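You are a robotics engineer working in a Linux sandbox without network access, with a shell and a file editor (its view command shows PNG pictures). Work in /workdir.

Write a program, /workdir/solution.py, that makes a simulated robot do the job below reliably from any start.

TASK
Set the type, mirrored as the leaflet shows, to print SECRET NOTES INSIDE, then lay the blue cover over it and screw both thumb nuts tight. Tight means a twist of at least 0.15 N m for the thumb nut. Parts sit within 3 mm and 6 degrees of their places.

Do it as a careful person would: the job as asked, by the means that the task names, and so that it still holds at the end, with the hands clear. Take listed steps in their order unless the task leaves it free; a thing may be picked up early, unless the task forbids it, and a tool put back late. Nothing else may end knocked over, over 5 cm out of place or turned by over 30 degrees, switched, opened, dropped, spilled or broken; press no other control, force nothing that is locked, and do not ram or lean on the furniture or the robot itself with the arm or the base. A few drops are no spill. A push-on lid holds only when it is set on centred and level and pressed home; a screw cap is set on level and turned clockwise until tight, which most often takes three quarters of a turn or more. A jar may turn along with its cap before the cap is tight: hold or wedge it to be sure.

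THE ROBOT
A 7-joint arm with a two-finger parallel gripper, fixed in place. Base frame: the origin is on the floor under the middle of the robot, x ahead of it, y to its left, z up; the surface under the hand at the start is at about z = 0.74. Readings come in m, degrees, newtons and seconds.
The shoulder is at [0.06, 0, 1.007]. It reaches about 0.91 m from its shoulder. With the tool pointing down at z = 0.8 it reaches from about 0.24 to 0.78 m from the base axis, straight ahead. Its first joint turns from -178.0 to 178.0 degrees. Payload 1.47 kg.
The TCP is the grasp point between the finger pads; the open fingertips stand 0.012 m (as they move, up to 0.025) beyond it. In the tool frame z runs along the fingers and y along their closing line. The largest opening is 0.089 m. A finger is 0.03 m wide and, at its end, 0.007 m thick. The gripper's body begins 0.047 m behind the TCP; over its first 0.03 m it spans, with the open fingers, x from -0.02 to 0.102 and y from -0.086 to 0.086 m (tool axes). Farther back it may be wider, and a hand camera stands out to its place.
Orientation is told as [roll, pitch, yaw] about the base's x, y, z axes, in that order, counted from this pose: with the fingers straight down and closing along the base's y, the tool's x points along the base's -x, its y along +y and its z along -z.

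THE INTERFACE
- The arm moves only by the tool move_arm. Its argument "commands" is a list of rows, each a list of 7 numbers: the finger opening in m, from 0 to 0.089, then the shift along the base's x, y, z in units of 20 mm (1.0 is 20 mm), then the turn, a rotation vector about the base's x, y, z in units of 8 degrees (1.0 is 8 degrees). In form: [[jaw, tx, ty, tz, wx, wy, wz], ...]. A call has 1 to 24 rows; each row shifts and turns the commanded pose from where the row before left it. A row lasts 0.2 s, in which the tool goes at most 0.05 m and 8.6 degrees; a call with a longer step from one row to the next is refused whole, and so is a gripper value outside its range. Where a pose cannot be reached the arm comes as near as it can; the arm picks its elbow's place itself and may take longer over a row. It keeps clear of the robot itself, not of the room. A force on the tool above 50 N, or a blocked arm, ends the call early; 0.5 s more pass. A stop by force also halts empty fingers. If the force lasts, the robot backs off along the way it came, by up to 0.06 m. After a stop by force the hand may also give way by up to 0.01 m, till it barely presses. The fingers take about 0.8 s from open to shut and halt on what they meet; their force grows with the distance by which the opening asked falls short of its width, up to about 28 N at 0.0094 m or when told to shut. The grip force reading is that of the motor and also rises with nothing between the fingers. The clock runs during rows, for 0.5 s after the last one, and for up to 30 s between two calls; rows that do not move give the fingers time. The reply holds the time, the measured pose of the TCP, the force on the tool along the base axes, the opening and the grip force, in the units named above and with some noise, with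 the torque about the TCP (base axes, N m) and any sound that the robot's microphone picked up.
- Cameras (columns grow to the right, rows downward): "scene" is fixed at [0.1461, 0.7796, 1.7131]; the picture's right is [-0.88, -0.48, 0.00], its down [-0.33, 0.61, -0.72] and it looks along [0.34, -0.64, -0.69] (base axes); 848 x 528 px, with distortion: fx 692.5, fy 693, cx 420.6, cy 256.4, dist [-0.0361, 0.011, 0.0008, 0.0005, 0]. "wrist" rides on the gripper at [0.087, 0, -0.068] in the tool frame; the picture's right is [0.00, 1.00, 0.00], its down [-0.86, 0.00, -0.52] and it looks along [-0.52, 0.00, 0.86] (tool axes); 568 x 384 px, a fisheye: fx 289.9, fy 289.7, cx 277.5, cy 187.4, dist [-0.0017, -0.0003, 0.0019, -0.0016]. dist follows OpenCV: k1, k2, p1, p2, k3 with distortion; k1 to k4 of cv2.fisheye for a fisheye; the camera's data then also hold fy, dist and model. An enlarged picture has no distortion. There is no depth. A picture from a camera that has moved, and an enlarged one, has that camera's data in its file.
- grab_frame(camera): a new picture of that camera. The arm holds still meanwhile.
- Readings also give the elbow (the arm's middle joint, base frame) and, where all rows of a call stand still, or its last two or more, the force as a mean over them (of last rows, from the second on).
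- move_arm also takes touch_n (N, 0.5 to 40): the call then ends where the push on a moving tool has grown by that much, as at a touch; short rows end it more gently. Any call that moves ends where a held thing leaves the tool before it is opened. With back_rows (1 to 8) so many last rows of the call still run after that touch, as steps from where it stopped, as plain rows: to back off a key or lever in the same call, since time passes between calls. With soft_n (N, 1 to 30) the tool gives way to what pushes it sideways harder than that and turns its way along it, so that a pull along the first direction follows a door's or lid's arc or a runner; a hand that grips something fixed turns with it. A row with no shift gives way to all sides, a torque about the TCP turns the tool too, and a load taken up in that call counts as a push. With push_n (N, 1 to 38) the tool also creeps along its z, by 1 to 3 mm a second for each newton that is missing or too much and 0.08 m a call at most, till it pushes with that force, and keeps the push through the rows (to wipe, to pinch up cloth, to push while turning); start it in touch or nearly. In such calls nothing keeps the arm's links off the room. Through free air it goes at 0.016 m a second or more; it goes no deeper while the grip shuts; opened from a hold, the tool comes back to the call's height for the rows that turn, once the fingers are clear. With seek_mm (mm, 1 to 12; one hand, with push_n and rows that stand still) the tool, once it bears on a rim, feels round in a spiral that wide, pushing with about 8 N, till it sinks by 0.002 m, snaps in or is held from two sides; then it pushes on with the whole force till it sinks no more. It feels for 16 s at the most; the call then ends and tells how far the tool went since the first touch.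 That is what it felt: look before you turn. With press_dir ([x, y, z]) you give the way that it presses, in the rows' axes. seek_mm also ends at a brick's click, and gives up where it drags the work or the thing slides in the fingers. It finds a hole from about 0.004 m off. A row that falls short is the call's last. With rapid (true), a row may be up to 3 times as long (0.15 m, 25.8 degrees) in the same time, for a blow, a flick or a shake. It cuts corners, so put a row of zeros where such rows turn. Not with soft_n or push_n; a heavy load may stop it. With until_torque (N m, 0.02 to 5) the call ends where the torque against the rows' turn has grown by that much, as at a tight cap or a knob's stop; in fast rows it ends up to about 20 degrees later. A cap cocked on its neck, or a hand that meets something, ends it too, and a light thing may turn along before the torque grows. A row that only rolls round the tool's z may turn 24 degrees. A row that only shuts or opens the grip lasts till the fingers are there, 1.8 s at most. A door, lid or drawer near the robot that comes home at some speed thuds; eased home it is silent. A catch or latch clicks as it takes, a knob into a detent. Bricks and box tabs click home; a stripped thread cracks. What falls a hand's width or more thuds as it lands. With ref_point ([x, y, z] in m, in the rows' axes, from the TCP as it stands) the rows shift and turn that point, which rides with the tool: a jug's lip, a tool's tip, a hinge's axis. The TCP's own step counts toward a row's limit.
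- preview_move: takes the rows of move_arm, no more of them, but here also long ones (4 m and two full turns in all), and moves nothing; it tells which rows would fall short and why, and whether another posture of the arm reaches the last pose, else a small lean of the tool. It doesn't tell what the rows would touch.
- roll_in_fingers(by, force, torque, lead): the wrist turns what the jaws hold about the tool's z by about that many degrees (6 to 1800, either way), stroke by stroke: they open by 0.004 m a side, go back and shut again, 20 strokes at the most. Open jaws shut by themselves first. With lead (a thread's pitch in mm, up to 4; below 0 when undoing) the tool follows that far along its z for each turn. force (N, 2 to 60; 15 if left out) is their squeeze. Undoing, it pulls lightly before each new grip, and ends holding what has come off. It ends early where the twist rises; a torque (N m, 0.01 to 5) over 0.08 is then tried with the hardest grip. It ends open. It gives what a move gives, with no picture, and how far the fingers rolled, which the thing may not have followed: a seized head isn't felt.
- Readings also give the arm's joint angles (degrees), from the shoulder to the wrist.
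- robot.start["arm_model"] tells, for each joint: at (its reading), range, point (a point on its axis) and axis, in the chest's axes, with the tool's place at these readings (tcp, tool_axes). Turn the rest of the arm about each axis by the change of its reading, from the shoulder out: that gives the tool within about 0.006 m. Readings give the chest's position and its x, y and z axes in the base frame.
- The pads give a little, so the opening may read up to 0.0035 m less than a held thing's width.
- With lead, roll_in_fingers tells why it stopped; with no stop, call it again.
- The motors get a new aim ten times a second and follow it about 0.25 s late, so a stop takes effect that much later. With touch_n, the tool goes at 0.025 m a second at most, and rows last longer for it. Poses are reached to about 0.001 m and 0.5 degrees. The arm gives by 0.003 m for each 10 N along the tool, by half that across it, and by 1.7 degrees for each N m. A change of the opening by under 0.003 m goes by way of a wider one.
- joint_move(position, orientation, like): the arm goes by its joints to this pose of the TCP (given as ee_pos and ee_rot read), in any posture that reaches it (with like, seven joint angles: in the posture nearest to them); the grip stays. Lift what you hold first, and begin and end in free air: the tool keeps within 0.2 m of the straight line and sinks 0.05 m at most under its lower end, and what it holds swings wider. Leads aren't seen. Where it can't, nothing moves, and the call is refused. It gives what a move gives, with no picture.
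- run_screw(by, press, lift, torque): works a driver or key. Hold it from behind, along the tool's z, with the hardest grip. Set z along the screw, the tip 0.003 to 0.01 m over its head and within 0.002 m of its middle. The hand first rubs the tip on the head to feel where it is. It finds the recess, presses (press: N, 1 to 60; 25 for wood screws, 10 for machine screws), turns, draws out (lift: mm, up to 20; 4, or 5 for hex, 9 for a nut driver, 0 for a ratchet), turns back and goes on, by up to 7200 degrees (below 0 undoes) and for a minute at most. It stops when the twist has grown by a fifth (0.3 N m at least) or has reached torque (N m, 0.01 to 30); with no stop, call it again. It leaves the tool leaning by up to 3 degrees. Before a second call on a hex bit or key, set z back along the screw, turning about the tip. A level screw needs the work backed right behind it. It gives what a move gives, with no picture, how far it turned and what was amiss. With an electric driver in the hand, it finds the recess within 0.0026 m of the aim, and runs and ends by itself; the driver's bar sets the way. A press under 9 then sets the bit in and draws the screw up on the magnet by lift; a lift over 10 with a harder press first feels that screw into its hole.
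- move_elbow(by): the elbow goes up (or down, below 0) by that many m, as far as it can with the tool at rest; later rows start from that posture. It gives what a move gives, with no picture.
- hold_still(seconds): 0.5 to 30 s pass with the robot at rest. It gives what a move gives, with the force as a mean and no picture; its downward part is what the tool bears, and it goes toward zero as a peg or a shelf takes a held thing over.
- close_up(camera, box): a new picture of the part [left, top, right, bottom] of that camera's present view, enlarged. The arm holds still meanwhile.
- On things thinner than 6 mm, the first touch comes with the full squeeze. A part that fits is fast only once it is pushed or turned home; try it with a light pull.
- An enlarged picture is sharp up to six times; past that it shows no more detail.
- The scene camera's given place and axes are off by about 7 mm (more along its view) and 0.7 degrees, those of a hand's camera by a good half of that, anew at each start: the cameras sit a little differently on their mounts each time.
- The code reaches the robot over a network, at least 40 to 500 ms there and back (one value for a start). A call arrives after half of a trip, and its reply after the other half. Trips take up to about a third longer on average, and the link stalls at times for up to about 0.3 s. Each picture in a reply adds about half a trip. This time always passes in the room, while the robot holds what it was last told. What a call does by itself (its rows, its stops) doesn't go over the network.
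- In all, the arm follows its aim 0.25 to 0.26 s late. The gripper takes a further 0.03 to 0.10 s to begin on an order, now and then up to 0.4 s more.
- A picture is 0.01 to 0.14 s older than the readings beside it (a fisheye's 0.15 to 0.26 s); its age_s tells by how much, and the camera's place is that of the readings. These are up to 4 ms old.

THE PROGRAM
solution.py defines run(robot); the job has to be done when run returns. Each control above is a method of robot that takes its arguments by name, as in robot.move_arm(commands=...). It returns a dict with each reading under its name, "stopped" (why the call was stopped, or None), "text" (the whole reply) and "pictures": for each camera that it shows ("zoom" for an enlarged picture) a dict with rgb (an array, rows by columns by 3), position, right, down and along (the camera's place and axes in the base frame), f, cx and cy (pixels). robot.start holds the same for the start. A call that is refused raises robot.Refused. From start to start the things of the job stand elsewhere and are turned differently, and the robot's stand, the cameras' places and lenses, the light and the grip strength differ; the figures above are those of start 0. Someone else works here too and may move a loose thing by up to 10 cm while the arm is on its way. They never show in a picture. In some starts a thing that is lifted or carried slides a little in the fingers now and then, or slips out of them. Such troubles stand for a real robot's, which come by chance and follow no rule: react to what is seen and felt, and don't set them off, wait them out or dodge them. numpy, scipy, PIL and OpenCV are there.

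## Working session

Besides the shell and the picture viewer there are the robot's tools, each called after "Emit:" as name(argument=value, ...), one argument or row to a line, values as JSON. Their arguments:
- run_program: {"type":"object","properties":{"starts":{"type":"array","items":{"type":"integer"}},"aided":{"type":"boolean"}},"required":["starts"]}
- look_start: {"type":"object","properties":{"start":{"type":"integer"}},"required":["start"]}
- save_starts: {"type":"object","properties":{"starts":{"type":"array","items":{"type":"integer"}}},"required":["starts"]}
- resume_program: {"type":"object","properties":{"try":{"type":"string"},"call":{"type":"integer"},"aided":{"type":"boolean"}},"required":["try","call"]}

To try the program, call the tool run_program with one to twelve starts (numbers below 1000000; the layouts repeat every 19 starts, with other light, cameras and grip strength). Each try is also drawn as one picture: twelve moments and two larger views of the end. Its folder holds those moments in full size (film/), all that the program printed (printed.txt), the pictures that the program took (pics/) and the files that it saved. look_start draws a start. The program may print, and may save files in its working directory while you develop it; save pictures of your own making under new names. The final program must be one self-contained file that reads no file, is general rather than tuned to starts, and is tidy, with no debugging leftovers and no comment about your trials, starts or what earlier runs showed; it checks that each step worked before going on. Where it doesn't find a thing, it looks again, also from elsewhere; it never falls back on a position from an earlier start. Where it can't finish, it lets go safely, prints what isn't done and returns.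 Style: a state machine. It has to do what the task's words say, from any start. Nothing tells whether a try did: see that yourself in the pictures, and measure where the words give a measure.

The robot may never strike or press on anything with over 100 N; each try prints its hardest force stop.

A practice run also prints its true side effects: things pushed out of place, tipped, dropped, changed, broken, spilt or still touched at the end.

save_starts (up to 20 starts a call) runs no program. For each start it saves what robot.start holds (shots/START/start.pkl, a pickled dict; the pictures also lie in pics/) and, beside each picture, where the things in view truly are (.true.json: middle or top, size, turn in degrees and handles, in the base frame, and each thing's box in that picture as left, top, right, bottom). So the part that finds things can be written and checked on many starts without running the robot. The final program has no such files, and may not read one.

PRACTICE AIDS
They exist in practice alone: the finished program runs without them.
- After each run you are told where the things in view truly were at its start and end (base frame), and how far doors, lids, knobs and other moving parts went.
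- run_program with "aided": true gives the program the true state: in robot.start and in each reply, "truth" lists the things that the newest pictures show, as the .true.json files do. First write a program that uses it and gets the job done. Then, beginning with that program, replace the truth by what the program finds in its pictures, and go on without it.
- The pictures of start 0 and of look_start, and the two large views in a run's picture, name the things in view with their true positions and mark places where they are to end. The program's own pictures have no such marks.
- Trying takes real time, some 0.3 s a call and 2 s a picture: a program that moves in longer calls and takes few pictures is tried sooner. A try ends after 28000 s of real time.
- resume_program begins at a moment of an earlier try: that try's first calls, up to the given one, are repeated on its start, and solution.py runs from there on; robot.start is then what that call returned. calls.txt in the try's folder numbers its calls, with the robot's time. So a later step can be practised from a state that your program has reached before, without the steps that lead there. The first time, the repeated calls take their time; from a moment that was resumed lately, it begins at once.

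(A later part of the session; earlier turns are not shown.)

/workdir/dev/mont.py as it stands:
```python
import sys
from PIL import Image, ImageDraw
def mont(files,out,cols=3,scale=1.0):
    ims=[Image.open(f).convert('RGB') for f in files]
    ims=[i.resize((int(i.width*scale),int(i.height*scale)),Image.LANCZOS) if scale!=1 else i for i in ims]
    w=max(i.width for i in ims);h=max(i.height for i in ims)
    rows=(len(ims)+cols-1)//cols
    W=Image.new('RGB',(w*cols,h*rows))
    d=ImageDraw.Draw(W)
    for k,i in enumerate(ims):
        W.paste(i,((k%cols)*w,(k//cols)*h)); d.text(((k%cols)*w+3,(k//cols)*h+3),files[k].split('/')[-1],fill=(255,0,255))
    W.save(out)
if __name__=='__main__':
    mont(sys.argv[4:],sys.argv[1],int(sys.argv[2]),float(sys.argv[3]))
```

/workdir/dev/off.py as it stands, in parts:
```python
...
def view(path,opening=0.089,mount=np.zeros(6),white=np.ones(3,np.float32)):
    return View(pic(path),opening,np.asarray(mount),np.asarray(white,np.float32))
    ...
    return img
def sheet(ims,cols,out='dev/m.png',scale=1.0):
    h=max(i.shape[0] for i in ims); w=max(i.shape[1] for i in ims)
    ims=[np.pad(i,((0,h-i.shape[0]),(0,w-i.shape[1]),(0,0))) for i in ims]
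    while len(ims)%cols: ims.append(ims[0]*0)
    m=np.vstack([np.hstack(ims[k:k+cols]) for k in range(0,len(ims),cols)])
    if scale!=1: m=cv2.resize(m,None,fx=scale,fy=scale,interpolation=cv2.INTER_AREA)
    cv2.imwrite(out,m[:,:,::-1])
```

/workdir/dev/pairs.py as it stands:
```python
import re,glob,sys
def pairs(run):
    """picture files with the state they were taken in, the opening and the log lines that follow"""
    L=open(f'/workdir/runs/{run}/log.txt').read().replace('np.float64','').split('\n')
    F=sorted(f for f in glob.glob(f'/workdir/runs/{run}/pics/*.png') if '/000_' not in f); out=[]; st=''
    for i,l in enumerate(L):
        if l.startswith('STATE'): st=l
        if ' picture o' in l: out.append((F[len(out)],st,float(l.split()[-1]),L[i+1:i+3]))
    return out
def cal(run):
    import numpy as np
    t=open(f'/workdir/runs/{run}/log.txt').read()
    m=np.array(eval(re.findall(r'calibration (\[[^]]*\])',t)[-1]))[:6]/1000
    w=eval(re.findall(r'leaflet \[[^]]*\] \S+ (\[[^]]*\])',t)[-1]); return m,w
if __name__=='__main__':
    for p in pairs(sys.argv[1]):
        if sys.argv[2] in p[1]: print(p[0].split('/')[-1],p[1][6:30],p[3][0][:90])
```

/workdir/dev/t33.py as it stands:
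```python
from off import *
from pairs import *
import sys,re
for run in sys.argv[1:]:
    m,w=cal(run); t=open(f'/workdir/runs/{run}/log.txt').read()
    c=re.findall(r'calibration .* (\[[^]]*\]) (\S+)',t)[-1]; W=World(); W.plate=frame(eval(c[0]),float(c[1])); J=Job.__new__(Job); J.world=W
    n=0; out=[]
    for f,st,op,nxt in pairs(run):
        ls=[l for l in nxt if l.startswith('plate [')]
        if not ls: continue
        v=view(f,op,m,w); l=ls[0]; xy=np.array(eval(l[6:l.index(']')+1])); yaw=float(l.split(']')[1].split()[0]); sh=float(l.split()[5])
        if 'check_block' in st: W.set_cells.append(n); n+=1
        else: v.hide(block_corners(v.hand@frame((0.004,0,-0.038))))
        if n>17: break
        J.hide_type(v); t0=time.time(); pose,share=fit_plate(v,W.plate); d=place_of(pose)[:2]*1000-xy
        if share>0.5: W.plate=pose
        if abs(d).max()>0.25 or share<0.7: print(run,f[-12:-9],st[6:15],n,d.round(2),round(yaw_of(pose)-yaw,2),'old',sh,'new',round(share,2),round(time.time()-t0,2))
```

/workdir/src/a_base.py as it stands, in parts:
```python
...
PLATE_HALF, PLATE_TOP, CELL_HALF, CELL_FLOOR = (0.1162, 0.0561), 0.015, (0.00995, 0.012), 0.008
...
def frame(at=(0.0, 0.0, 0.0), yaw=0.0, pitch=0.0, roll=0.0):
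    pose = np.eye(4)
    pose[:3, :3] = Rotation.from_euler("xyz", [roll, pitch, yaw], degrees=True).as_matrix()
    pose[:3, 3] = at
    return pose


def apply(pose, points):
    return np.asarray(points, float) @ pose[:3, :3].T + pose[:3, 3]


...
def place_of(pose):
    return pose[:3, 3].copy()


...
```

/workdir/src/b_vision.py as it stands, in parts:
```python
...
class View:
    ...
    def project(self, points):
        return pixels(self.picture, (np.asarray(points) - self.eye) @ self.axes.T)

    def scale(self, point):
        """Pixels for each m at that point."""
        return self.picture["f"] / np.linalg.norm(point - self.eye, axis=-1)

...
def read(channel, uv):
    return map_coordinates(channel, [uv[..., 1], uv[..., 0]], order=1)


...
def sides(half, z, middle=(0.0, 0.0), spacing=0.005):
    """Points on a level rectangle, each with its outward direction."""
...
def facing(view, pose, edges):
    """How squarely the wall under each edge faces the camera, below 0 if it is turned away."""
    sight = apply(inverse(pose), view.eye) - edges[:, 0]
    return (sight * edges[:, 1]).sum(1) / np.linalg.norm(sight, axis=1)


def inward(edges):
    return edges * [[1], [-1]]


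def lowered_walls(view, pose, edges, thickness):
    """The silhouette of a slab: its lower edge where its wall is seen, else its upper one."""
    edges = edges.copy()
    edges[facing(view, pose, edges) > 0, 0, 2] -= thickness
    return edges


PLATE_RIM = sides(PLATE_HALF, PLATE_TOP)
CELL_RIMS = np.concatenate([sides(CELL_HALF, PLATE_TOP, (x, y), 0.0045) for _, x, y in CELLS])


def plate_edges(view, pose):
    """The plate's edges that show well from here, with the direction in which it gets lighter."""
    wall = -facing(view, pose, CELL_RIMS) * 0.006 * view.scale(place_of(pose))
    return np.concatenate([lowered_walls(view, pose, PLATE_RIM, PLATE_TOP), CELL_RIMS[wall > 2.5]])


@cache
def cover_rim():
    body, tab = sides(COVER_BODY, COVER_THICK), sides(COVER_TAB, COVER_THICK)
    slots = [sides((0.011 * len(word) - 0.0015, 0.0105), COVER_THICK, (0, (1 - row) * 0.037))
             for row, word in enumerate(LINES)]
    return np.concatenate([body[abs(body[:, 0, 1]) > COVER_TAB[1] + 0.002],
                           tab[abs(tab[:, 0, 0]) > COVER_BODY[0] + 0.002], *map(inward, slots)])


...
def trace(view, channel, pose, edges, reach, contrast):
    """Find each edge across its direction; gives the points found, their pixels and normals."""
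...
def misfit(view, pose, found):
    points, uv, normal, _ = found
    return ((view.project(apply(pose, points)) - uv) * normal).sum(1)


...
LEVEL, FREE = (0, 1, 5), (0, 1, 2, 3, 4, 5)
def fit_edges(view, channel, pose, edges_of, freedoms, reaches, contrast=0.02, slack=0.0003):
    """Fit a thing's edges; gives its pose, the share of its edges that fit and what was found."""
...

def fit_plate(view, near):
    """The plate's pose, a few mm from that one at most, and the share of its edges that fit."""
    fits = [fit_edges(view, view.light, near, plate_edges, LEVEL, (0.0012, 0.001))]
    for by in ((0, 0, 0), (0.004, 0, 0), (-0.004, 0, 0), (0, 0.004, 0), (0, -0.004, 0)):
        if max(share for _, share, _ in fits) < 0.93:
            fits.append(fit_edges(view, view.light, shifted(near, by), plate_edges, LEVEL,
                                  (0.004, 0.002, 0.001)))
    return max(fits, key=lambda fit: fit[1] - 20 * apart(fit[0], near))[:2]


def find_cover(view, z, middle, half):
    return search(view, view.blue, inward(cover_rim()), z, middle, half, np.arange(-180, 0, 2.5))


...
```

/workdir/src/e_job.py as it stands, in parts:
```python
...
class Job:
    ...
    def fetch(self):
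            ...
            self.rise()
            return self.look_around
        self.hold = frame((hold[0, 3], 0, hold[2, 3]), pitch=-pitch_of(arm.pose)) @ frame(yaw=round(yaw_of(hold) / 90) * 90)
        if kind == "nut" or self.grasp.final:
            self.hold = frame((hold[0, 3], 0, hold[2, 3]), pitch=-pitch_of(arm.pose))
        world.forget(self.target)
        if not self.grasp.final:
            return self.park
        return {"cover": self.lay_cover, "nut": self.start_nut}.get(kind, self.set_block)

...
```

```bash
cd /workdir && cat > dev/t34.py <<'EOF'
from off import *
from pairs import *
import matplotlib; matplotlib.use('Agg'); import matplotlib.pyplot as plt
fig,ax=plt.subplots(2,3,figsize=(13,6))
for a,(run,k,xy,yaw) in zip(ax.flat,[('015_start5','434',(516.59,-21.5),-90.2),('015_start5','444',(516.59,-21.99),-90.15),('015_start0','448',(563.6,-21.7),-90.63),('015_start0','411',(563.7,-21.8),-90.63),('015_start4','426',(517.9,-71.4),-89.27),('015_start3','xxx',(516.4,75.8),-90.05)]):
    m,w=cal(run); P=[p for p in pairs(run) if 'set_block' in p[1]]
    f=f'runs/{run}/pics/{k}_zoom.png' if k!='xxx' else P[-1][0]
    v=view(f,0.019,m,w); pose=frame((xy[0]/1000,xy[1]/1000,0.7402),yaw)
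    top=v.project(apply(pose,(-0.1162,-0.03,0.015))); bot=v.project(apply(pose,(-0.1162,-0.03,0))); sc=v.scale(apply(pose,(-0.1162,-0.03,0)))/1000
    s=np.arange(-30,15,0.25); d=(top-bot)/np.linalg.norm(top-bot); d=np.array([0,1.])
    a.plot(s/sc,sum(read(v.grey,top+[j,0]+s[:,None]*d) for j in range(-3,4))/7); a.axvline(0,c='g'); a.axvline((bot-top)[1]/sc,c='r'); a.set_title(run+' '+k+' %.1f px/mm'%sc)
plt.tight_layout(); plt.savefig('dev/m.png',dpi=80)
EOF
python3 dev/t34.py
```

```text
Traceback (most recent call last):
  File "/workdir/dev/t34.py", line 3, in <module>
    import matplotlib; matplotlib.use('Agg'); import matplotlib.pyplot as plt
    ^^^^^^^^^^^^^^^^^
ModuleNotFoundError: No module named 'matplotlib'
```

View /workdir/dev/m.png

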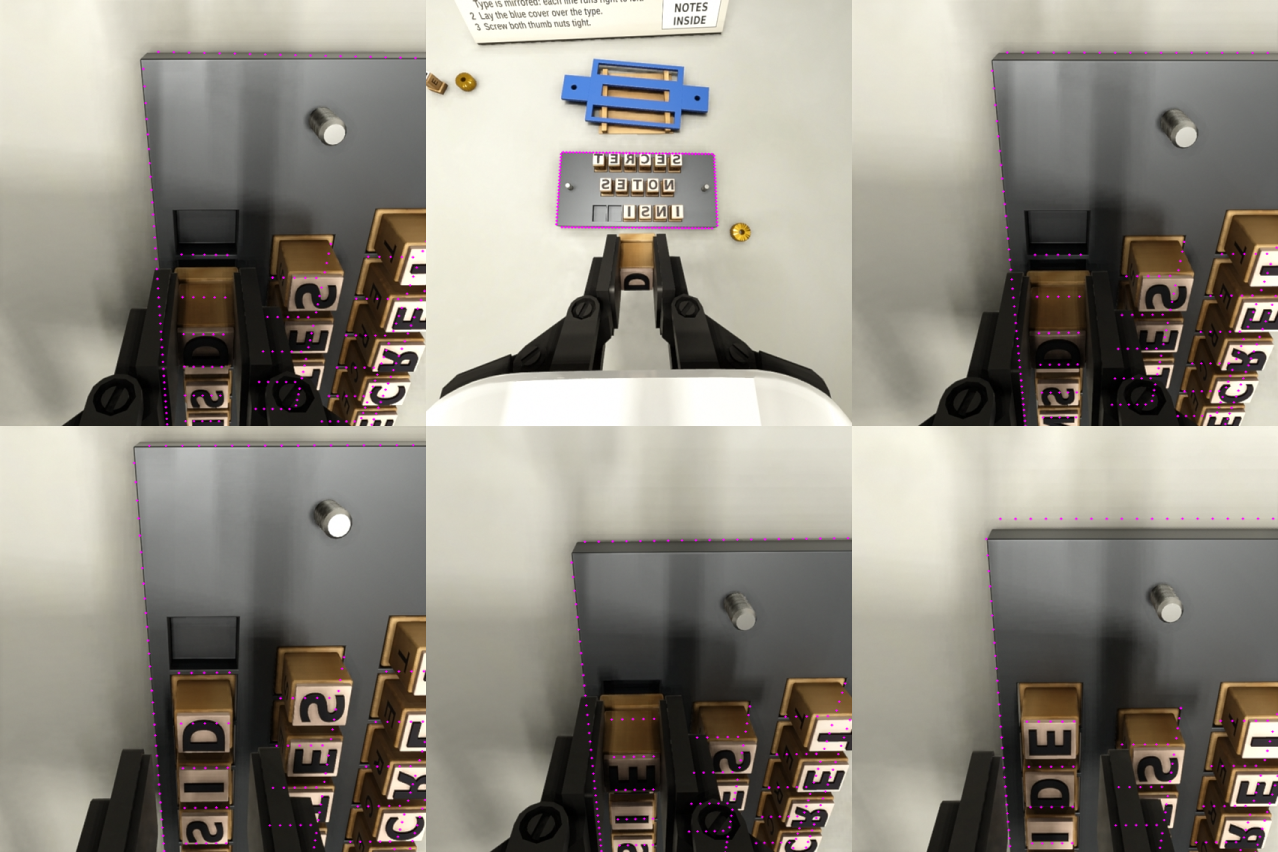

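```bash
cd /workdir && cat > dev/t34.py <<'EOF'
from off import *
from pairs import *
for (run,k,xy,yaw) in [('015_start5','434',(516.59,-21.5),-90.2),('015_start5','444',(516.59,-21.99),-90.15),('015_start0','448',(563.6,-21.7),-90.63),('015_start0','411',(563.7,-21.8),-90.63),('015_start3','xxx',(516.4,75.8),-90.05)]:
    m,w=cal(run); P=[p for p in pairs(run) if 'set_block' in p[1]]
    f=f'runs/{run}/pics/{k}_zoom.png' if k!='xxx' else P[-1][0]
    v=view(f,0.019,m,w); pose=frame((xy[0]/1000,xy[1]/1000,0.7402),yaw)
    top=v.project(apply(pose,(-0.1162,-0.03,0.015))); bot=v.project(apply(pose,(-0.1162,-0.03,0))); sc=v.scale(apply(pose,(-0.1162,-0.03,0)))/1000
    s=np.arange(-20,5,1.0); d=np.array([0,1.])
    print(run,k,'%.1f px/mm'%sc,'bottom at',round((bot-top)[1],1)); print(' '.join('%d:%d'%(a,b) for a,b in zip(s,sum(read(v.grey,top+[j,0]+s[:,None]*d) for j in range(-3,4))/7)))
    e=plate_edges(v,pose); fd=trace(v,v.light,pose,e,0.0012,0.02); print('  ',[(round(p[0]*1000),round(p[1]*1000),round(float(r),1)) for p,r in zip(fd[0],misfit(v,pose,fd))][::3])
EOF
python3 dev/t34.py
```

```text
015_start5 434 3.5 px/mm bottom at -15.3
-20:101 -19:97 -18:90 -17:72 -16:52 -15:43 -14:44 -13:48 -12:52 -11:54 -10:56 -9:57 -8:57 -7:58 -6:58 -5:57 -4:57 -3:57 -2:51 -1:47 0:74 1:95 2:94 3:91 4:90
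   [(-116, -53, 0.2), (-116, -38, -0.0), (-116, -23, -1.3), (-116, -8, -1.6), (-116, 8, -0.1), (-116, 23, -0.1), (-116, 38, -1.6), (-8, 56, 0.9), (-108, -56, 0.8), (-93, -56, 0.6), (-78, -56, 0.6), (-63, -56, 0.7), (43, 46, -1.4), (21, 28, -0.1), (-23, 28, 0.3), (-62, 49, -0.9), (-51, 12, -0.8), (43, -32, -1.2), (-1, -41, 1.5)]
015_start5 444 3.8 px/mm bottom at -15.5
-20:107 -19:104 -18:97 -17:85 -16:77 -15:62 -14:52 -13:54 -12:58 -11:61 -10:62 -9:63 -8:64 -7:63 -6:63 -5:63 -4:63 -3:63 -2:59 -1:45 0:61 1:98 2:105 3:102 4:99
   [(-116, -53, 0.5), (-116, -38, -1.1), (-116, -23, 0.1), (-116, -8, -1.6), (-116, 8, -0.3), (-116, 23, 0.1), (18, 56, 2.0), (-108, -56, -0.3), (-93, -56, -0.3), (-78, -56, -0.4), (-63, -56, -0.3), (-48, -56, 0.0), (26, 49, -2.6), (21, 32, 1.4), (13, 49, -2.1), (-1, 32, -1.9), (-23, 28, 0.2), (-23, 46, 2.9), (-12, 5, -0.5), (-34, -5, -1.0), (-34, 9, -0.9), (21, -41, 0.8), (-23, -46, -0.6)]
015_start0 448 3.5 px/mm bottom at -15.4
-20:138 -19:135 -18:128 -17:119 -16:108 -15:92 -14:74 -13:66 -12:68 -11:72 -10:75 -9:77 -8:78 -7:79 -6:79 -5:78 -4:78 -3:78 -2:78 -1:73 0:72 1:97 2:121 3:123 4:120
   [(-116, -53, 1.3), (-116, -38, 1.0), (-116, -23, 0.8), (-116, -8, -1.4), (-116, 8, 1.0), (-116, 23, -1.0), (-116, 38, -1.1), (-8, 56, -0.6), (38, 56, 2.5), (-103, -56, 0.1), (-88, -56, 0.1), (-73, -56, 0.1), (48, 49, 0.3), (-1, 28, -0.5), (-13, 49, 1.1), (-31, 49, 0.3), (-62, 49, -1.3), (-51, 12, -1.2), (21, -46, 0.6), (21, -32, 0.9), (-1, -37, -0.7), (-23, -41, 2.2)]
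015_start0 411 3.7 px/mm bottom at -8.8
-20:171 -19:168 -18:165 -17:162 -16:159 -15:156 -14:153 -13:150 -12:144 -11:136 -10:127 -9:113 -8:102 -7:104 -6:109 -5:112 -4:114 -3:115 -2:109 -1:89 0:86 1:125 2:157 3:156 4:153
   [(-116, -53, -0.2), (-116, -38, -0.2), (-116, -23, -0.2), (-116, -8, -0.2), (-116, 8, -0.6), (-116, 23, -0.5), (3, 56, -2.2), (33, 56, -1.3), (-103, -56, 0.4), (-88, -56, 0.4), (-73, -56, 0.3), (-58, -56, 0.3), (-43, -56, 0.2), (35, 49, 2.0), (4, 49, 2.1), (-23, 28, -0.8), (-23, 46, 0.2), (-45, 37, -1.5), (-34, 5, -2.6), (-46, 12, -1.3), (65, -37, -1.6), (21, -46, -0.0), (21, -32, -0.4), (-45, -41, -0.2), (-45, -28, -0.2)]
015_start3 xxx 3.7 px/mm bottom at -17.6
-20:95 -19:87 -18:78 -17:68 -16:57 -15:48 -14:46 -13:48 -12:51 -11:53 -10:54 -9:54 -8:54 -7:55 -6:54 -5:54 -4:54 -3:54 -2:53 -1:51 0:54 1:69 2:83 3:89 4:88
   [(-116, -53, 1.5), (-116, -38, 1.2), (-116, -23, 0.8), (-116, -8, -0.9), (-116, 8, 1.1), (-116, 23, 1.1), (-3, 56, -0.1), (-108, -56, 0.3), (-93, -56, 0.2), (-78, -56, 0.3), (31, 49, 0.2), (21, 41, -0.5), (9, 49, 2.3), (-18, 49, 0.5), (-23, 28, -1.1), (-45, 28, -0.8), (-51, 12, -1.1), (-1, -41, 0.6), (-1, -28, 0.1), (-23, -37, -0.6)]
```

```bash
cd /workdir && python3 - <<'EOF'
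p='src/b_vision.py'; s=open(p).read()
a=s.index("def plate_edges"); b=s.index("@cache\ndef cover_rim")
s=s[:a]+'''def plate_edges(view, pose):
    """The plate's edges that show well from here, with the direction in which it gets lighter."""
    scale = view.scale(place_of(pose))
    return np.concatenate([lowered_walls(view, pose, PLATE_RIM, PLATE_TOP),
                           inward(PLATE_FACE)[facing(view, pose, PLATE_FACE) * scale > 300],
                           CELL_RIMS[facing(view, pose, CELL_RIMS) * scale < -420]])


'''+s[b:]
s=s.replace('''PLATE_RIM = sides(PLATE_HALF, PLATE_TOP)
''','''PLATE_RIM = sides(PLATE_HALF, PLATE_TOP)
PLATE_FACE = sides(np.subtract(PLATE_HALF, 0.0002), PLATE_TOP)
''')
a=s.index("def fit_plate"); b=s.index("def find_cover")
s=s[:a]+'''def plate_support(view, pose):
    """The share of the plate's edges that are seen where they should be, lengthwise or across."""
    edges, shares = plate_edges(view, pose), []
    for axis in (0, 1):
        found = trace(view, view.light, pose, edges[edges[:, 1, axis] != 0], 0.0012, 0.02)
        near = abs(misfit(view, pose, found)) < max(0.8, 0.0005 * view.scale(place_of(pose)))
        shares.append(near.sum() / max(found[3], 10))
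    return min(shares)


def fit_plate(view, near):
    """The plate's pose, a few mm from that one at most, and how well the picture supports it."""
    best = (near, 0.0)
    starts = [(near, (0.0012, 0.001))] + [(near @ frame((x, y, 0)), (0.0035, 0.002, 0.001))
                                          for x in (0, 0.004, -0.004) for y in (0, 0.004, -0.004)]
    for start, reaches in starts:
        pose = fit_edges(view, view.light, start, plate_edges, LEVEL, reaches)[0]
        support = plate_support(view, pose)
        if support > best[1] + 0.05:
            best = (pose, support)
        if best[1] > 0.8:
            break
    return best


'''+s[b:]
open(p,'w').write(s)
EOF
python3 dev/t33.py 015_start{0,1,2,3,4,5}
```

```text
015_start0 095 check_blo 1 [-0.    0.02] -0.02 old 0.7802 new 0.58 0.94
015_start0 119 check_blo 2 [0.   0.02] -0.01 old 0.8229 new 0.64 1.11
015_start0 138 check_blo 3 [0.01 0.02] -0.01 old 0.8043 new 0.63 1.09
015_start0 159 check_blo 4 [0.   0.02] 0.0 old 0.7683 new 0.6 1.02
015_start0 180 check_blo 5 [0.17 0.14] -0.21 old 0.439 new 0.62 1.04
015_start0 203 check_blo 6 [0.05 0.07] 0.09 old 0.7714 new 0.57 0.98
015_start0 411 set_block 15 [1.98 1.03] 1.39 old 0.3333 new 0.94 0.06
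015_start0 428 check_blo 16 [0.01 1.23] -0.01 old 0.8837 new 1.0 0.05
015_start0 448 set_block 16 [-0.52 -0.08] -0.32 old 0.7879 new 0.89 0.05
015_start0 460 check_blo 17 [-0.04 -3.11] -0.04 old 0.4571 new 0.92 0.37
015_start1 084 check_blo 1 [-0.03 -0.02] -0.0 old 0.8315 new 0.65 0.96
015_start1 108 check_blo 2 [-0.02 -0.03] 0.0 old 0.809 new 0.68 0.98
015_start1 140 check_blo 3 [-0.03 -0.03] 0.01 old 0.7614 new 0.59 1.11
015_start1 163 check_blo 4 [-2.63  0.  ] -0.17 old 0.6164 new 0.71 1.07
015_start2 095 check_blo 1 [-7.05  0.21] -0.01 old 0.4526 new 0.97 0.73
015_start3 274 check_blo 10 [-0.04 -0.02] -0.02 old 0.7159 new 0.63 1.01
015_start3 436 check_blo 16 [-0.   -0.02] 0.0 old 1.0 new 0.5 0.49
015_start3 456 set_block 16 [-0.33  0.04] -0.2 old 0.8966 new 0.91 0.09
015_start3 465 check_typ 17 [-0.25  0.05] -0.02 old 1.0 new 0.0 0.48
015_start4 138 check_blo 3 [-0.64 -0.  ] -0.03 old 0.7556 new 0.54 1.18
015_start4 164 check_blo 4 [-0.63 -0.02] 0.02 old 0.725 new 0.51 1.11
015_start4 426 set_block 15 [0.07 1.33] 0.07 old 0.8649 new 1.0 0.06
015_start4 438 check_blo 16 [-0.   -0.01] -0.0 old 1.0 new 0.5 0.52
015_start4 461 check_typ 17 [0.01 0.  ] 0.0 old 0.9878 new 0.2 0.4
015_start5 105 check_blo 1 [-0.01  0.01] -0.0 old 0.8427 new 0.66 1.09
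015_start5 127 check_blo 2 [-0.    0.01] -0.0 old 0.84 new 0.64 1.18
015_start5 151 check_blo 3 [-0.    0.01] -0.0 old 0.8172 new 0.63 1.02
015_start5 168 check_blo 4 [0.01 0.01] -0.03 old 0.7436 new 0.68 1.05
015_start5 186 check_blo 5 [0.01 0.  ] -0.01 old 0.8434 new 0.68 1.08
015_start5 203 check_blo 6 [0.02 0.06] 0.04 old 0.8261 new 0.64 0.98
015_start5 275 set_block 9 [0.01 0.85] 0.01 old 0.8352 new 1.0 0.05
015_start5 423 check_blo 16 [-0.   1.2] -0.01 old 0.8837 new 1.0 0.07
015_start5 447 check_typ 17 [-0.06  0.11] 0.01 old 1.0 new 0.0 0.4
```

```bash
cd /workdir && for r in 005 006 007; do echo == $r; wc runs/${r}_start0/printed.txt; done; sed -n '/def run/,$p' runs/007_start0/solution.py | cut -c1-170; cut -c1-230 runs/007_start0/printed.txt | head -40
```

```text
== 005
  111  3732 20921 runs/005_start0/printed.txt
== 006
  105  3467 18847 runs/006_start0/printed.txt
== 007
  29 1041 5724 runs/007_start0/printed.txt
def run(robot):
    a=Arm(robot); a.jaw=0.04
    a.brief('start')
    x,y=0.56965,-0.02027-0.098
    rpy=(0,0,90)
    for k in range(6):
        a.p=np.array(a.last['ee_pos']); a.R=rot_of(a.last)
        rpy=(0,0,a.last['ee_rot'][2])
        a.g([x,y,0.7875],rpy,jaw=0.04,touch_n=4,step=0.004); a.fine([x,y,0.7875],rpy,n=2)
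        a.zoom([x,y,0.77],60,'before')
        t=time.time()
        a.last=robot.roll_in_fingers(by=1080,torque=0.2); a.brief('roll %.1f'%(time.time()-t))
        if a.last['stopped']: break
    a.zoom([x,y,0.77],60,'rolled')
    a.p=np.array(a.last['ee_pos']); a.R=rot_of(a.last)
    a.still(0.0)
    for tq in (0.16,0.25,0.35):
        a.last=robot.move_arm(commands=[[0,0,0,0,0,0,-0.125]]*20,until_torque=tq); a.brief('twist')
        a.still(0.0,3)
        a.last=robot.move_arm(commands=[[0,0,0,0,0,0,0.1]]*2); a.brief('back')
    a.still(0.04)
    a.p=np.array(a.last['ee_pos']); a.R=rot_of(a.last)
    a.g(a.p+[0,0,0.07],a.R,'up')
    a.g(a.p,(0,0,180)); a.g(a.p,(0,0,-90))
    a.g([0.57,0.0,0.90],(0,0,-90)); r=a.zoom([0.57,-0.02,0.756],170,'plate')
    robot.close_up(camera='scene',box=[330,220,520,360])
start t 80.9 p [0.5669, -0.1118, 0.7979] [-0.2, 0.1, 149.9] F [0.3, 0.0, 0.0] T [-0.03, 0.01, 0.01] w 0.0001 18.4 q [-1.1, 23.4, -11.9, 116.9, 7.6, 40.3, 12.3] ['mean force: [0.17, 0.02, 0.14]', 'fingers rolled: 300.0', 'strokes: 
 [ 0.5696 -0.1183  0.7875] t 82.2 p [0.5665, -0.1118, 0.797] [-0.2, 0.1, 149.9] F [0.5, -0.3, -0.2] T [0.0, -0.04, 0.01] w 0.04 0.1 q [-1.1, 23.5, -11.9, 117.0, 7.6, 40.1, 12.3] ["stopped in row 2: the force on the tool changed by
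  fine [ 0.5687 -0.1163  0.7904] t 83.2 p [0.5692, -0.1162, 0.7912] [-0.3, 0.1, 149.9] F [0.0, -0.2, 0.3] T [-0.03, 0.01, 0.01] w 0.04 0.1 q [-1.7, 24.7, -11.8, 116.2, 8.0, 39.7, 11.6] []
  fine [ 0.569  -0.1178  0.7878] t 84.3 p [0.5687, -0.1178, 0.7886] [-0.2, 0.1, 149.8] F [0.0, 0.1, 0.2] T [-0.01, 0.01, 0.01] w 0.04 0.1 q [-1.8, 25.0, -11.7, 116.3, 8.1, 39.3, 11.4] []
zoom before [217, 196, 337, 316] 4.32 times; it has an f, cx and cy of its own 1252.0 286.4 -37.4 (568, 568, 3) [ 0.6432 -0.1613  0.8562] []
roll 108.6 t 147.4 p [0.5648, -0.1223, 0.79] [0.1, -0.6, 13.4] F [0.0, -0.3, -0.4] T [0.02, -0.03, -0.01] w 0.014 0.1 q [19.5, 28.7, -34.9, 116.4, 25.0, 41.6, 135.6] ['mean force: [-0.23, -0.16, -0.09]', 'fingers rolled: 676.0', '
 [ 0.5696 -0.1183  0.7875] t 148.8 p [0.5697, -0.118, 0.7871] [0.0, -0.2, 13.4] F [-0.1, 0.3, -0.4] T [-0.01, 0.0, 0.01] w 0.0401 0.0 q [19.7, 29.8, -34.6, 115.2, 24.9, 42.1, 136.4] []
zoom before [216, 200, 336, 320] 4.28 times; it has an f, cx and cy of its own 1240.9 291.1 -54.4 (568, 568, 3) [ 0.4844 -0.1383  0.8548] []
roll 90.7 t 209.4 p [0.5639, -0.1203, 0.7882] [0.0, 0.2, -27.1] F [-0.2, -0.1, 1.1] T [0.01, 0.01, 0.01] w 0.014 0.1 q [25.8, 31.6, -41.6, 115.6, 30.1, 44.0, 173.1] ['mean force: [-0.35, -0.28, -0.09]', 'fingers rolled: 940.0', 's
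 [ 0.5696 -0.1183  0.7875] t 210.6 p [0.5697, -0.1182, 0.7874] [0.0, 0.2, -27.1] F [-0.5, 0.8, 0.1] T [0.0, 0.01, -0.01] w 0.0399 0.1 q [25.5, 32.5, -41.2, 114.4, 30.4, 44.4, 173.4] []
zoom before [217, 200, 337, 320] 4.28 times; it has an f, cx and cy of its own 1242.1 286.3 -54.5 (568, 568, 3) [ 0.4922 -0.0787  0.8557] []
roll 64.5 t 246.1 p [0.5634, -0.1204, 0.7881] [0.1, 0.1, 6.1] F [0.1, 0.4, 0.0] T [0.01, -0.02, -0.01] w 0.0141 0.1 q [20.0, 29.1, -35.2, 116.2, 24.7, 42.2, 143.4] ['mean force: [-0.2, 0.01, -0.06]', 'fingers rolled: 286.0', 'stro
zoom rolled [220, 209, 340, 329] 4.20 times; it has an f, cx and cy of its own 1217.0 272.0 -91.2 (568, 568, 3) [ 0.4771 -0.1297  0.856 ] []
still {} t 248.1 p [0.5634, -0.1204, 0.7881] [0.0, 0.1, 6.1] F [0.4, -0.4, -0.2] T [0.06, 0.0, -0.02] w 0.0077 28.5 q [20.0, 29.1, -35.2, 116.2, 24.7, 42.2, 143.4] ['mean force: [0.2, 0.14, 0.15]']
twist t 253.3 p [0.5639, -0.1205, 0.7881] [0.0, 0.3, -13.8] F [-0.3, 0.3, -0.1] T [-0.02, -0.03, 0.04] w 0.0077 27.7 q [23.3, 30.6, -38.9, 115.7, 27.7, 43.4, 161.3] []
still {} t 254.8 p [0.5639, -0.1205, 0.7881] [0.0, 0.3, -13.9] F [-0.1, 0.4, -0.6] T [0.05, 0.0, -0.01] w 0.0077 28.1 q [23.3, 30.6, -38.9, 115.7, 27.7, 43.3, 161.4] ['mean force: [0.37, 0.06, -0.07]']
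back t 256.0 p [0.5639, -0.1205, 0.7881] [0.0, 0.3, -12.6] F [0.2, 0.1, 0.2] T [0.01, -0.02, -0.11] w 0.0077 27.6 q [23.1, 30.5, -38.7, 115.7, 27.5, 43.3, 160.3] []
twist t 261.2 p [0.5636, -0.1206, 0.7881] [-0.1, 0.2, -32.4] F [-3.4, -1.8, 0.6] T [0.0, 0.02, 0.02] w 0.0077 28.2 q [32.0, 35.3, -48.9, 115.0, 36.8, 46.6, 174.0] []
still {} t 262.6 p [0.5636, -0.1206, 0.7881] [-0.1, 0.2, -32.4] F [-3.1, -1.7, 1.5] T [0.03, 0.03, 0.03] w 0.0077 28.0 q [32.0, 35.3, -48.9, 115.0, 36.8, 46.6, 174.0] ['mean force: [-2.35, -1.22, 0.48]']
back t 263.9 p [0.5637, -0.1206, 0.7881] [-0.2, 0.3, -30.8] F [-1.3, -0.8, -0.5] T [-0.02, 0.04, -0.04] w 0.0077 27.8 q [31.7, 35.2, -48.6, 114.9, 36.3, 46.6, 172.7] []
twist t 268.7 p [0.5634, -0.1203, 0.7881] [0.1, 0.5, -50.8] F [-2.8, -1.6, 0.4] T [0.03, 0.08, 0.07] w 0.0077 28.0 q [50.0, 65.3, -78.6, 111.4, 70.1, 71.8, 175.2] []
still {} t 270.2 p [0.5634, -0.1203, 0.7881] [0.1, 0.4, -50.8] F [-2.9, -0.9, 0.2] T [0.0, 0.08, 0.1] w 0.0077 27.7 q [50.0, 65.4, -78.6, 111.4, 70.1, 71.8, 175.2] ['mean force: [-2.86, -1.36, 0.07]']
back t 271.4 p [0.5634, -0.1203, 0.7881] [0.0, 0.4, -49.1] F [-0.9, 0.2, 0.3] T [-0.01, 0.06, -0.06] w 0.0072 27.9 q [50.0, 65.1, -78.4, 111.4, 69.8, 71.6, 173.7] []
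still {} t 272.8 p [0.5635, -0.1203, 0.7881] [0.0, 0.4, -49.1] F [0.7, 0.2, -1.0] T [-0.02, 0.03, -0.03] w 0.0397 0.1 q [50.0, 65.1, -78.4, 111.4, 69.8, 71.6, 173.7] ['mean force: [0.2, 0.02, 0.25]']
up [ 0.5635 -0.1203  0.8581] t 274.1 p [0.5628, -0.1194, 0.8583] [0.0, 0.3, -49.1] F [0.6, -0.6, -1.1] T [-0.03, 0.01, -0.02] w 0.0397 0.1 q [52.7, 62.7, -87.4, 109.7, 64.8, 79.2, 175.3] []
 [ 0.5635 -0.1203  0.8581] t 275.3 p [0.5633, -0.1185, 0.8572] [-0.2, 0.1, -54.5] F [0.2, 0.2, 0.1] T [-0.01, -0.02, 0.01] w 0.0397 0.0 q [47.5, 98.1, -109.7, 108.3, 91.6, 111.2, 175.4] ['out of reach, approached as far as the arm
 [ 0.5635 -0.1203  0.8581] t 278.6 p [0.5634, -0.119, 0.8568] [0.1, 0.2, 35.5] F [0.4, 0.5, 0.2] T [-0.01, 0.02, 0.0] w 0.0397 0.0 q [47.1, 99.0, -110.2, 108.2, 92.3, 111.9, 85.3] []
 [0.57 0.   0.9 ] t 280.3 p [0.5696, 0.0022, 0.899] [-0.1, 0.3, 35.3] F [0.1, -0.5, 0.6] T [-0.03, 0.02, 0.01] w 0.0397 0.0 q [59.1, 97.3, -115.6, 107.2, 89.3, 116.5, 97.9] []
zoom plate [83, 0, 423, 299] 1.20 times; it has an f, cx and cy of its own 348.7 338.9 362.3 (568, 568, 3) [ 0.4989 -0.0479  0.9669] []
```

```bash
cd /workdir && sed -n '/def run/,$p' runs/006_start0/solution.py | cut -c1-170 | tail -32; cut -c1-260 runs/006_start0/printed.txt | tail -26
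```

```text
    robot.close_up(camera='scene',box=[330,220,520,360])
    a.g(a.p+[0,0,-0.026],rpy,'down',touch_n=4,step=0.003)
    a.still(0.0,3)
    robot.close_up(camera='scene',box=[330,220,520,360])
    a.still(0.056)
    a.g(a.p+[0,0,0.06],rpy,'up')
    a.zoom([x,y+0.04,0.76],150,'laid')
    for N,sy in (([0.4978,-0.1727],-1),([0.747,0.258],1)):
        x,y=N
        a.g([x,y,0.84],rpy,jaw=0.045)
        a.g([x,y,0.79],rpy); a.fine([x,y,0.79],rpy)
        a.g([x,y,0.767],rpy,touch_n=5,step=0.005)
        a.still(0.0)
        a.g([x,y,0.84],rpy)
        a.zoom([x,y,0.82],60,'nut held')
        x,y=0.56965,-0.02027+sy*0.098
        a.g([x,y,0.84],rpy)
        a.g([x,y,0.805],rpy); a.fine([x,y,0.805],rpy)
        a.zoom([x,y,0.78],60,'nut over')
        a.g(a.p+[0,0,-0.02],rpy,'down',touch_n=4,step=0.003)
        a.zoom([x,y,0.775],60,'nut on')
        if sy>0:
            a.still(0.0,3,push_n=8,seek_mm=2); a.p=np.array(a.last['ee_pos'])
        for k in range(6):
            a.last=robot.roll_in_fingers(by=720,torque=0.2,lead=1.25); a.brief('roll')
            a.zoom([x,y,0.77],60,'rolled')
            if 'twist' in a.last['text'] or 'torque' in (a.last['stopped'] or ''): break
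        a.p=np.array(a.last['ee_pos']); a.R=rot_of(a.last); a.jaw=0.045
        a.g(a.p+[0,0,0.07],a.R,'up')
        a.g(a.p,rpy)
    a.g([0.57,0.0,0.90],(0,0,-90)); r=a.zoom([0.57,-0.02,0.756],170,'plate')
    robot.close_up(camera='scene',box=[330,220,520,360])
 [0.5696 0.0777 0.84  ] t 278.6 p [0.5445, 0.0424, 0.8411] [0.2, 0.1, -89.9] F [-0.9, 1.1, 0.6] T [-0.01, 0.02, 0.02] w 0.0001 22.7 q [6.5, 12.9, -1.5, 123.3, 0.6, 43.6, -85.5] []
 [0.5696 0.0777 0.805 ] t 279.8 p [0.5432, 0.0412, 0.8043] [0.2, 0.0, -90.0] F [0.8, -0.3, 0.0] T [0.0, -0.03, 0.0] w 0.0001 22.6 q [6.2, 16.9, -1.3, 124.9, 0.7, 38.0, -85.7] []
  fine [0.5882 0.1033 0.8055] t 280.9 p [0.5613, 0.0659, 0.8052] [0.1, 0.0, -90.0] F [-0.2, -0.2, -0.3] T [0.02, -0.01, -0.02] w 0.0001 23.0 q [8.0, 20.0, -0.5, 119.9, 0.2, 39.9, -82.7] []
  fine [0.594  0.1116 0.8054] t 281.9 p [0.5678, 0.0746, 0.8057] [0.2, 0.0, -89.9] F [0.2, 0.4, 1.0] T [-0.02, 0.06, 0.02] w 0.0001 22.4 q [8.6, 21.1, -0.2, 118.2, 0.1, 40.5, -81.8] []
  fine [0.5953 0.1138 0.8049] t 283.0 p [0.5686, 0.0777, 0.8055] [0.2, 0.0, -89.9] F [0.7, -0.4, 0.2] T [0.0, -0.01, -0.02] w 0.0001 22.5 q [8.8, 21.3, -0.2, 117.9, 0.1, 40.6, -81.5] []
  fine [0.596  0.1138 0.8045] t 284.1 p [0.5698, 0.078, 0.8057] [0.2, 0.0, -89.9] F [0.5, -0.6, -1.2] T [-0.04, -0.03, 0.01] w 0.0001 22.8 q [8.8, 21.4, -0.1, 117.7, 0.1, 40.6, -81.5] []
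zoom nut over [216, 187, 336, 307] 4.38 times; it has an f, cx and cy of its own 1270.9 291.0 1.5 (568, 568, 3) [0.5689 0.1646 0.8732] []
down [0.596  0.1138 0.7845] t 286.5 p [0.5697, 0.0775, 0.7962] [0.2, 0.0, -89.9] F [0.3, 0.3, 0.2] T [-0.03, 0.06, 0.02] w 0.0001 22.2 q [8.7, 22.6, -0.1, 117.9, 0.1, 39.4, -81.5] ["stopped in row 5: the force on the tool changed by as much as was asked; the c
zoom nut on [217, 193, 337, 313] 4.34 times; it has an f, cx and cy of its own 1258.3 286.4 -24.6 (568, 568, 3) [0.569  0.1644 0.8641] []
still {'push_n': 8, 'seek_mm': 2} t 304.6 p [0.5704, 0.0778, 0.7963] [0.6, 0.1, -89.9] F [-1.6, -0.4, 9.9] T [-0.01, 0.01, 0.03] w 0.0001 22.1 q [8.5, 22.5, 0.1, 118.1, -0.1, 38.8, -81.3] ['mean force: [-0.48, -0.12, 7.93]', 'the tool went since the first touc
roll t 307.0 p [0.5683, 0.0775, 0.7963] [0.2, 0.0, -89.9] F [-0.4, 0.1, 0.8] T [-0.01, -0.02, -0.01] w 0.0001 23.0 q [8.5, 22.3, 0.2, 118.2, -0.1, 39.2, -81.3] ['mean force: [0.31, 0.17, 2.09]', 'fingers rolled: 0.0', 'strokes: 0', 'stopped: the jaws are shut,
zoom rolled [220, 185, 340, 305] 4.39 times; it has an f, cx and cy of its own 1273.5 271.4 10.7 (568, 568, 3) [0.5677 0.1644 0.8642] []
roll t 309.8 p [0.5685, 0.0776, 0.7963] [0.2, 0.0, -89.9] F [-0.8, -0.4, -0.3] T [0.0, 0.02, 0.02] w 0.0001 22.9 q [8.5, 22.4, 0.2, 118.2, -0.1, 39.2, -81.3] ['mean force: [-0.01, 0.07, -0.17]', 'fingers rolled: 0.0', 'strokes: 0', 'stopped: the jaws are shut,
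zoom rolled [219, 185, 339, 305] 4.40 times; it has an f, cx and cy of its own 1274.8 276.6 10.7 (568, 568, 3) [0.5678 0.1645 0.8642] []
roll t 312.7 p [0.5685, 0.0776, 0.7963] [0.2, 0.0, -89.9] F [-0.1, -0.6, -0.1] T [0.0, 0.02, -0.01] w 0.0001 22.7 q [8.5, 22.4, 0.2, 118.2, -0.1, 39.2, -81.3] ['mean force: [-0.08, 0.14, 0.43]', 'fingers rolled: 0.0', 'strokes: 0', 'stopped: the jaws are shut,
zoom rolled [219, 185, 339, 305] 4.40 times; it has an f, cx and cy of its own 1274.8 276.6 10.7 (568, 568, 3) [0.5678 0.1645 0.8642] []
roll t 315.6 p [0.5685, 0.0776, 0.7963] [0.2, 0.0, -89.9] F [0.0, -0.5, 0.8] T [-0.01, 0.01, -0.04] w 0.0001 22.2 q [8.5, 22.4, 0.2, 118.2, -0.1, 39.2, -81.3] ['mean force: [-0.04, 0.02, 0.15]', 'fingers rolled: 0.0', 'strokes: 0', 'stopped: the jaws are shut,
zoom rolled [219, 185, 339, 305] 4.40 times; it has an f, cx and cy of its own 1274.8 276.6 10.7 (568, 568, 3) [0.5678 0.1645 0.8642] []
roll t 318.4 p [0.5685, 0.0776, 0.7963] [0.2, 0.0, -89.9] F [-0.4, 0.8, 0.1] T [-0.01, 0.01, -0.03] w 0.0001 22.1 q [8.5, 22.4, 0.2, 118.2, -0.1, 39.2, -81.3] ['mean force: [0.14, 0.07, 0.2]', 'fingers rolled: 0.0', 'strokes: 0', 'stopped: the jaws are shut, a
zoom rolled [219, 185, 339, 305] 4.40 times; it has an f, cx and cy of its own 1274.8 276.6 10.7 (568, 568, 3) [0.5678 0.1645 0.8642] []
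roll t 321.3 p [0.5685, 0.0776, 0.7963] [0.2, 0.0, -89.9] F [-0.5, 0.6, 0.8] T [0.0, -0.04, -0.01] w 0.0001 23.2 q [8.5, 22.4, 0.2, 118.2, -0.1, 39.2, -81.3] ['mean force: [0.02, 0.02, 0.19]', 'fingers rolled: 0.0', 'strokes: 0', 'stopped: the jaws are shut, a
zoom rolled [219, 185, 339, 305] 4.40 times; it has an f, cx and cy of its own 1274.8 276.6 10.7 (568, 568, 3) [0.5678 0.1645 0.8642] []
up [0.5685 0.0776 0.8663] t 323.0 p [0.5687, 0.0781, 0.8647] [0.1, 0.0, -89.9] F [-0.4, 0.9, -1.1] T [0.04, 0.02, -0.01] w 0.0457 0.0 q [8.2, 15.3, 0.6, 115.3, -0.2, 49.2, -81.2] []
 [0.5685 0.0776 0.8663] t 324.3 p [0.5692, 0.0781, 0.865] [0.1, 0.0, -89.9] F [-0.2, -0.5, 1.0] T [0.0, 0.03, 0.03] w 0.0457 0.0 q [8.2, 15.4, 0.6, 115.2, -0.2, 49.3, -81.2] []
 [0.57 0.   0.9 ] t 325.7 p [0.5705, 0.0007, 0.8995] [0.1, 0.1, -89.9] F [0.4, -0.7, -0.2] T [0.04, 0.0, 0.01] w 0.0457 0.1 q [2.2, 11.7, -2.3, 114.1, 0.7, 54.1, -90.6] []
zoom plate [106, 0, 446, 336] 1.22 times; it has an f, cx and cy of its own 353.6 287.2 325.4 (568, 568, 3) [0.5702 0.0871 0.9676] []
```

```bash
cd /workdir && grep -n -A12 'nut over' runs/006_start0/printed.txt | head -12 | cut -c1-420;  ls runs/006_start0/pics | grep png | tr '\n' ' '
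```

```text
53:zoom nut over [217, 187, 337, 307] 4.39 times; it has an f, cx and cy of its own 1272.2 286.4 1.5 (568, 568, 3) [ 0.5695 -0.0312  0.8735] []
54-down [ 0.5695 -0.1187  0.7839] t 61.5 p [0.5702, -0.118, 0.7994] [0.0, 0.0, -90.1] F [-0.6, -0.3, -0.7] T [0.01, 0.01, -0.02] w 0.0267 28.4 q [-24.5, 24.0, 12.1, 115.5, -7.5, 41.2, -97.7] ["stopped in row 4: the force on the tool changed by as much as was asked; the commanded pose now lies on the row's line, as far along as the tool got"]
55-zoom nut on [216, 189, 336, 309] 4.37 times; it has an f, cx and cy of its own 1265.8 290.9 -7.1 (568, 568, 3) [ 0.57   -0.0315  0.8674] []
56-roll t 102.5 p [0.5698, -0.1182, 0.7982] [0.3, 0.3, 89.5] F [0.5, 1.0, -0.2] T [0.02, -0.01, 0.03] w 0.0408 0.0 q [7.2, 25.4, -21.2, 115.2, 12.8, 41.9, 68.7] ['mean force: [0.16, 0.42, -0.09]', 'fingers rolled: 720.0', 'strokes: 5']
57-zoom rolled [217, 183, 337, 303] 4.41 times; it has an f, cx and cy of its own 1277.3 286.4 20.0 (568, 568, 3) [ 0.5689 -0.2043  0.8665] []
58-roll t 152.3 p [0.5697, -0.1179, 0.7963] [0.9, -0.3, 89.0] F [0.5, 0.8, 0.5] T [0.02, -0.01, 0.03] w 0.0408 0.1 q [5.7, 25.8, -19.9, 114.5, 12.7, 42.8, 69.2] ['mean force: [0.11, 0.03, 0.12]', 'fingers rolled: 720.0', 'strokes: 6']
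59-zoom rolled [216, 184, 336, 304] 4.40 times; it has an f, cx and cy of its own 1276.0 291.3 15.0 (568, 568, 3) [ 0.5689 -0.2048  0.8638] []
60-roll t 203.0 p [0.5697, -0.1193, 0.795] [1.5, 0.2, 89.0] F [-0.8, 0.1, -0.3] T [-0.01, 0.0, -0.02] w 0.0408 0.0 q [5.7, 26.2, -19.8, 114.0, 11.9, 43.2, 69.9] ['mean force: [0.1, -0.12, -0.05]', 'fingers rolled: 720.0', 'strokes: 6']
61-zoom rolled [216, 189, 336, 309] 4.37 times; it has an f, cx and cy of its own 1265.8 290.9 -7.1 (568, 568, 3) [ 0.5694 -0.2054  0.8631] []
62-roll t 249.2 p [0.5706, -0.1178, 0.7979] [1.9, -1.3, 135.2] F [-0.6, 1.6, -0.3] T [0.01, 0.02, -0.02] w 0.0 22.5 q [-1.8, 25.4, -11.6, 113.2, 5.9, 44.1, 28.0] ['mean force: [0.16, 0.4, 1.42]', 'fingers rolled: 294.0', 'strokes: 5', 'stopped: the grip shut on nothing']
63-zoom rolled [217, 182, 337, 302] 4.41 times; it has an f, cx and cy of its own 1278.7 286.1 24.6 (568, 568, 3) [ 0.6342 -0.1782  0.8634] []
64-roll t 252.1 p [0.5706, -0.1179, 0.7979] [1.8, -1.3, 135.2] F [0.6, -0.2, -0.2] T [0.04, 0.01, 0.02] w 0.0 22.4 q [-1.8, 25.4, -11.6, 113.2, 5.9, 44.1, 28.0] ['mean force: [0.1, 0.23, -0.13]', 'fingers rolled: 0.0', 'strokes: 0', 'stopped: the jaws are shut, and hold nothing']
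000_scene.png 000_wrist.png 004_zoom.png 006_zoom.png 017_zoom.png 021_zoom.png 022_zoom.png 031_zoom.png 032_wrist.png 033_zoom.png 037_zoom.png 040_zoom.png 052_zoom.png 057_zoom.png 059_zoom.png 062_zoom.png 065_zoom.png 068_zoom.png 071_zoom.png 073_zoom.png 075_zoom.png 088_zoom.png 096_zoom.png 098_zoom.png 102_zoom.png 104_zoom.png 106_zoom.png 108_zoom.png 110_zoom.png 113_zoom.png 117_zoom.png 118_zoom.png 
```

```bash
cd /workdir && P=runs/006_start0/pics; python3 dev/mont.py dev/m.png 4 0.55 $P/057_zoom.png $P/059_zoom.png $P/062_zoom.png $P/065_zoom.png $P/068_zoom.png $P/071_zoom.png $P/117_zoom.png $P/118_zoom.png
```

```text
(no output)
```

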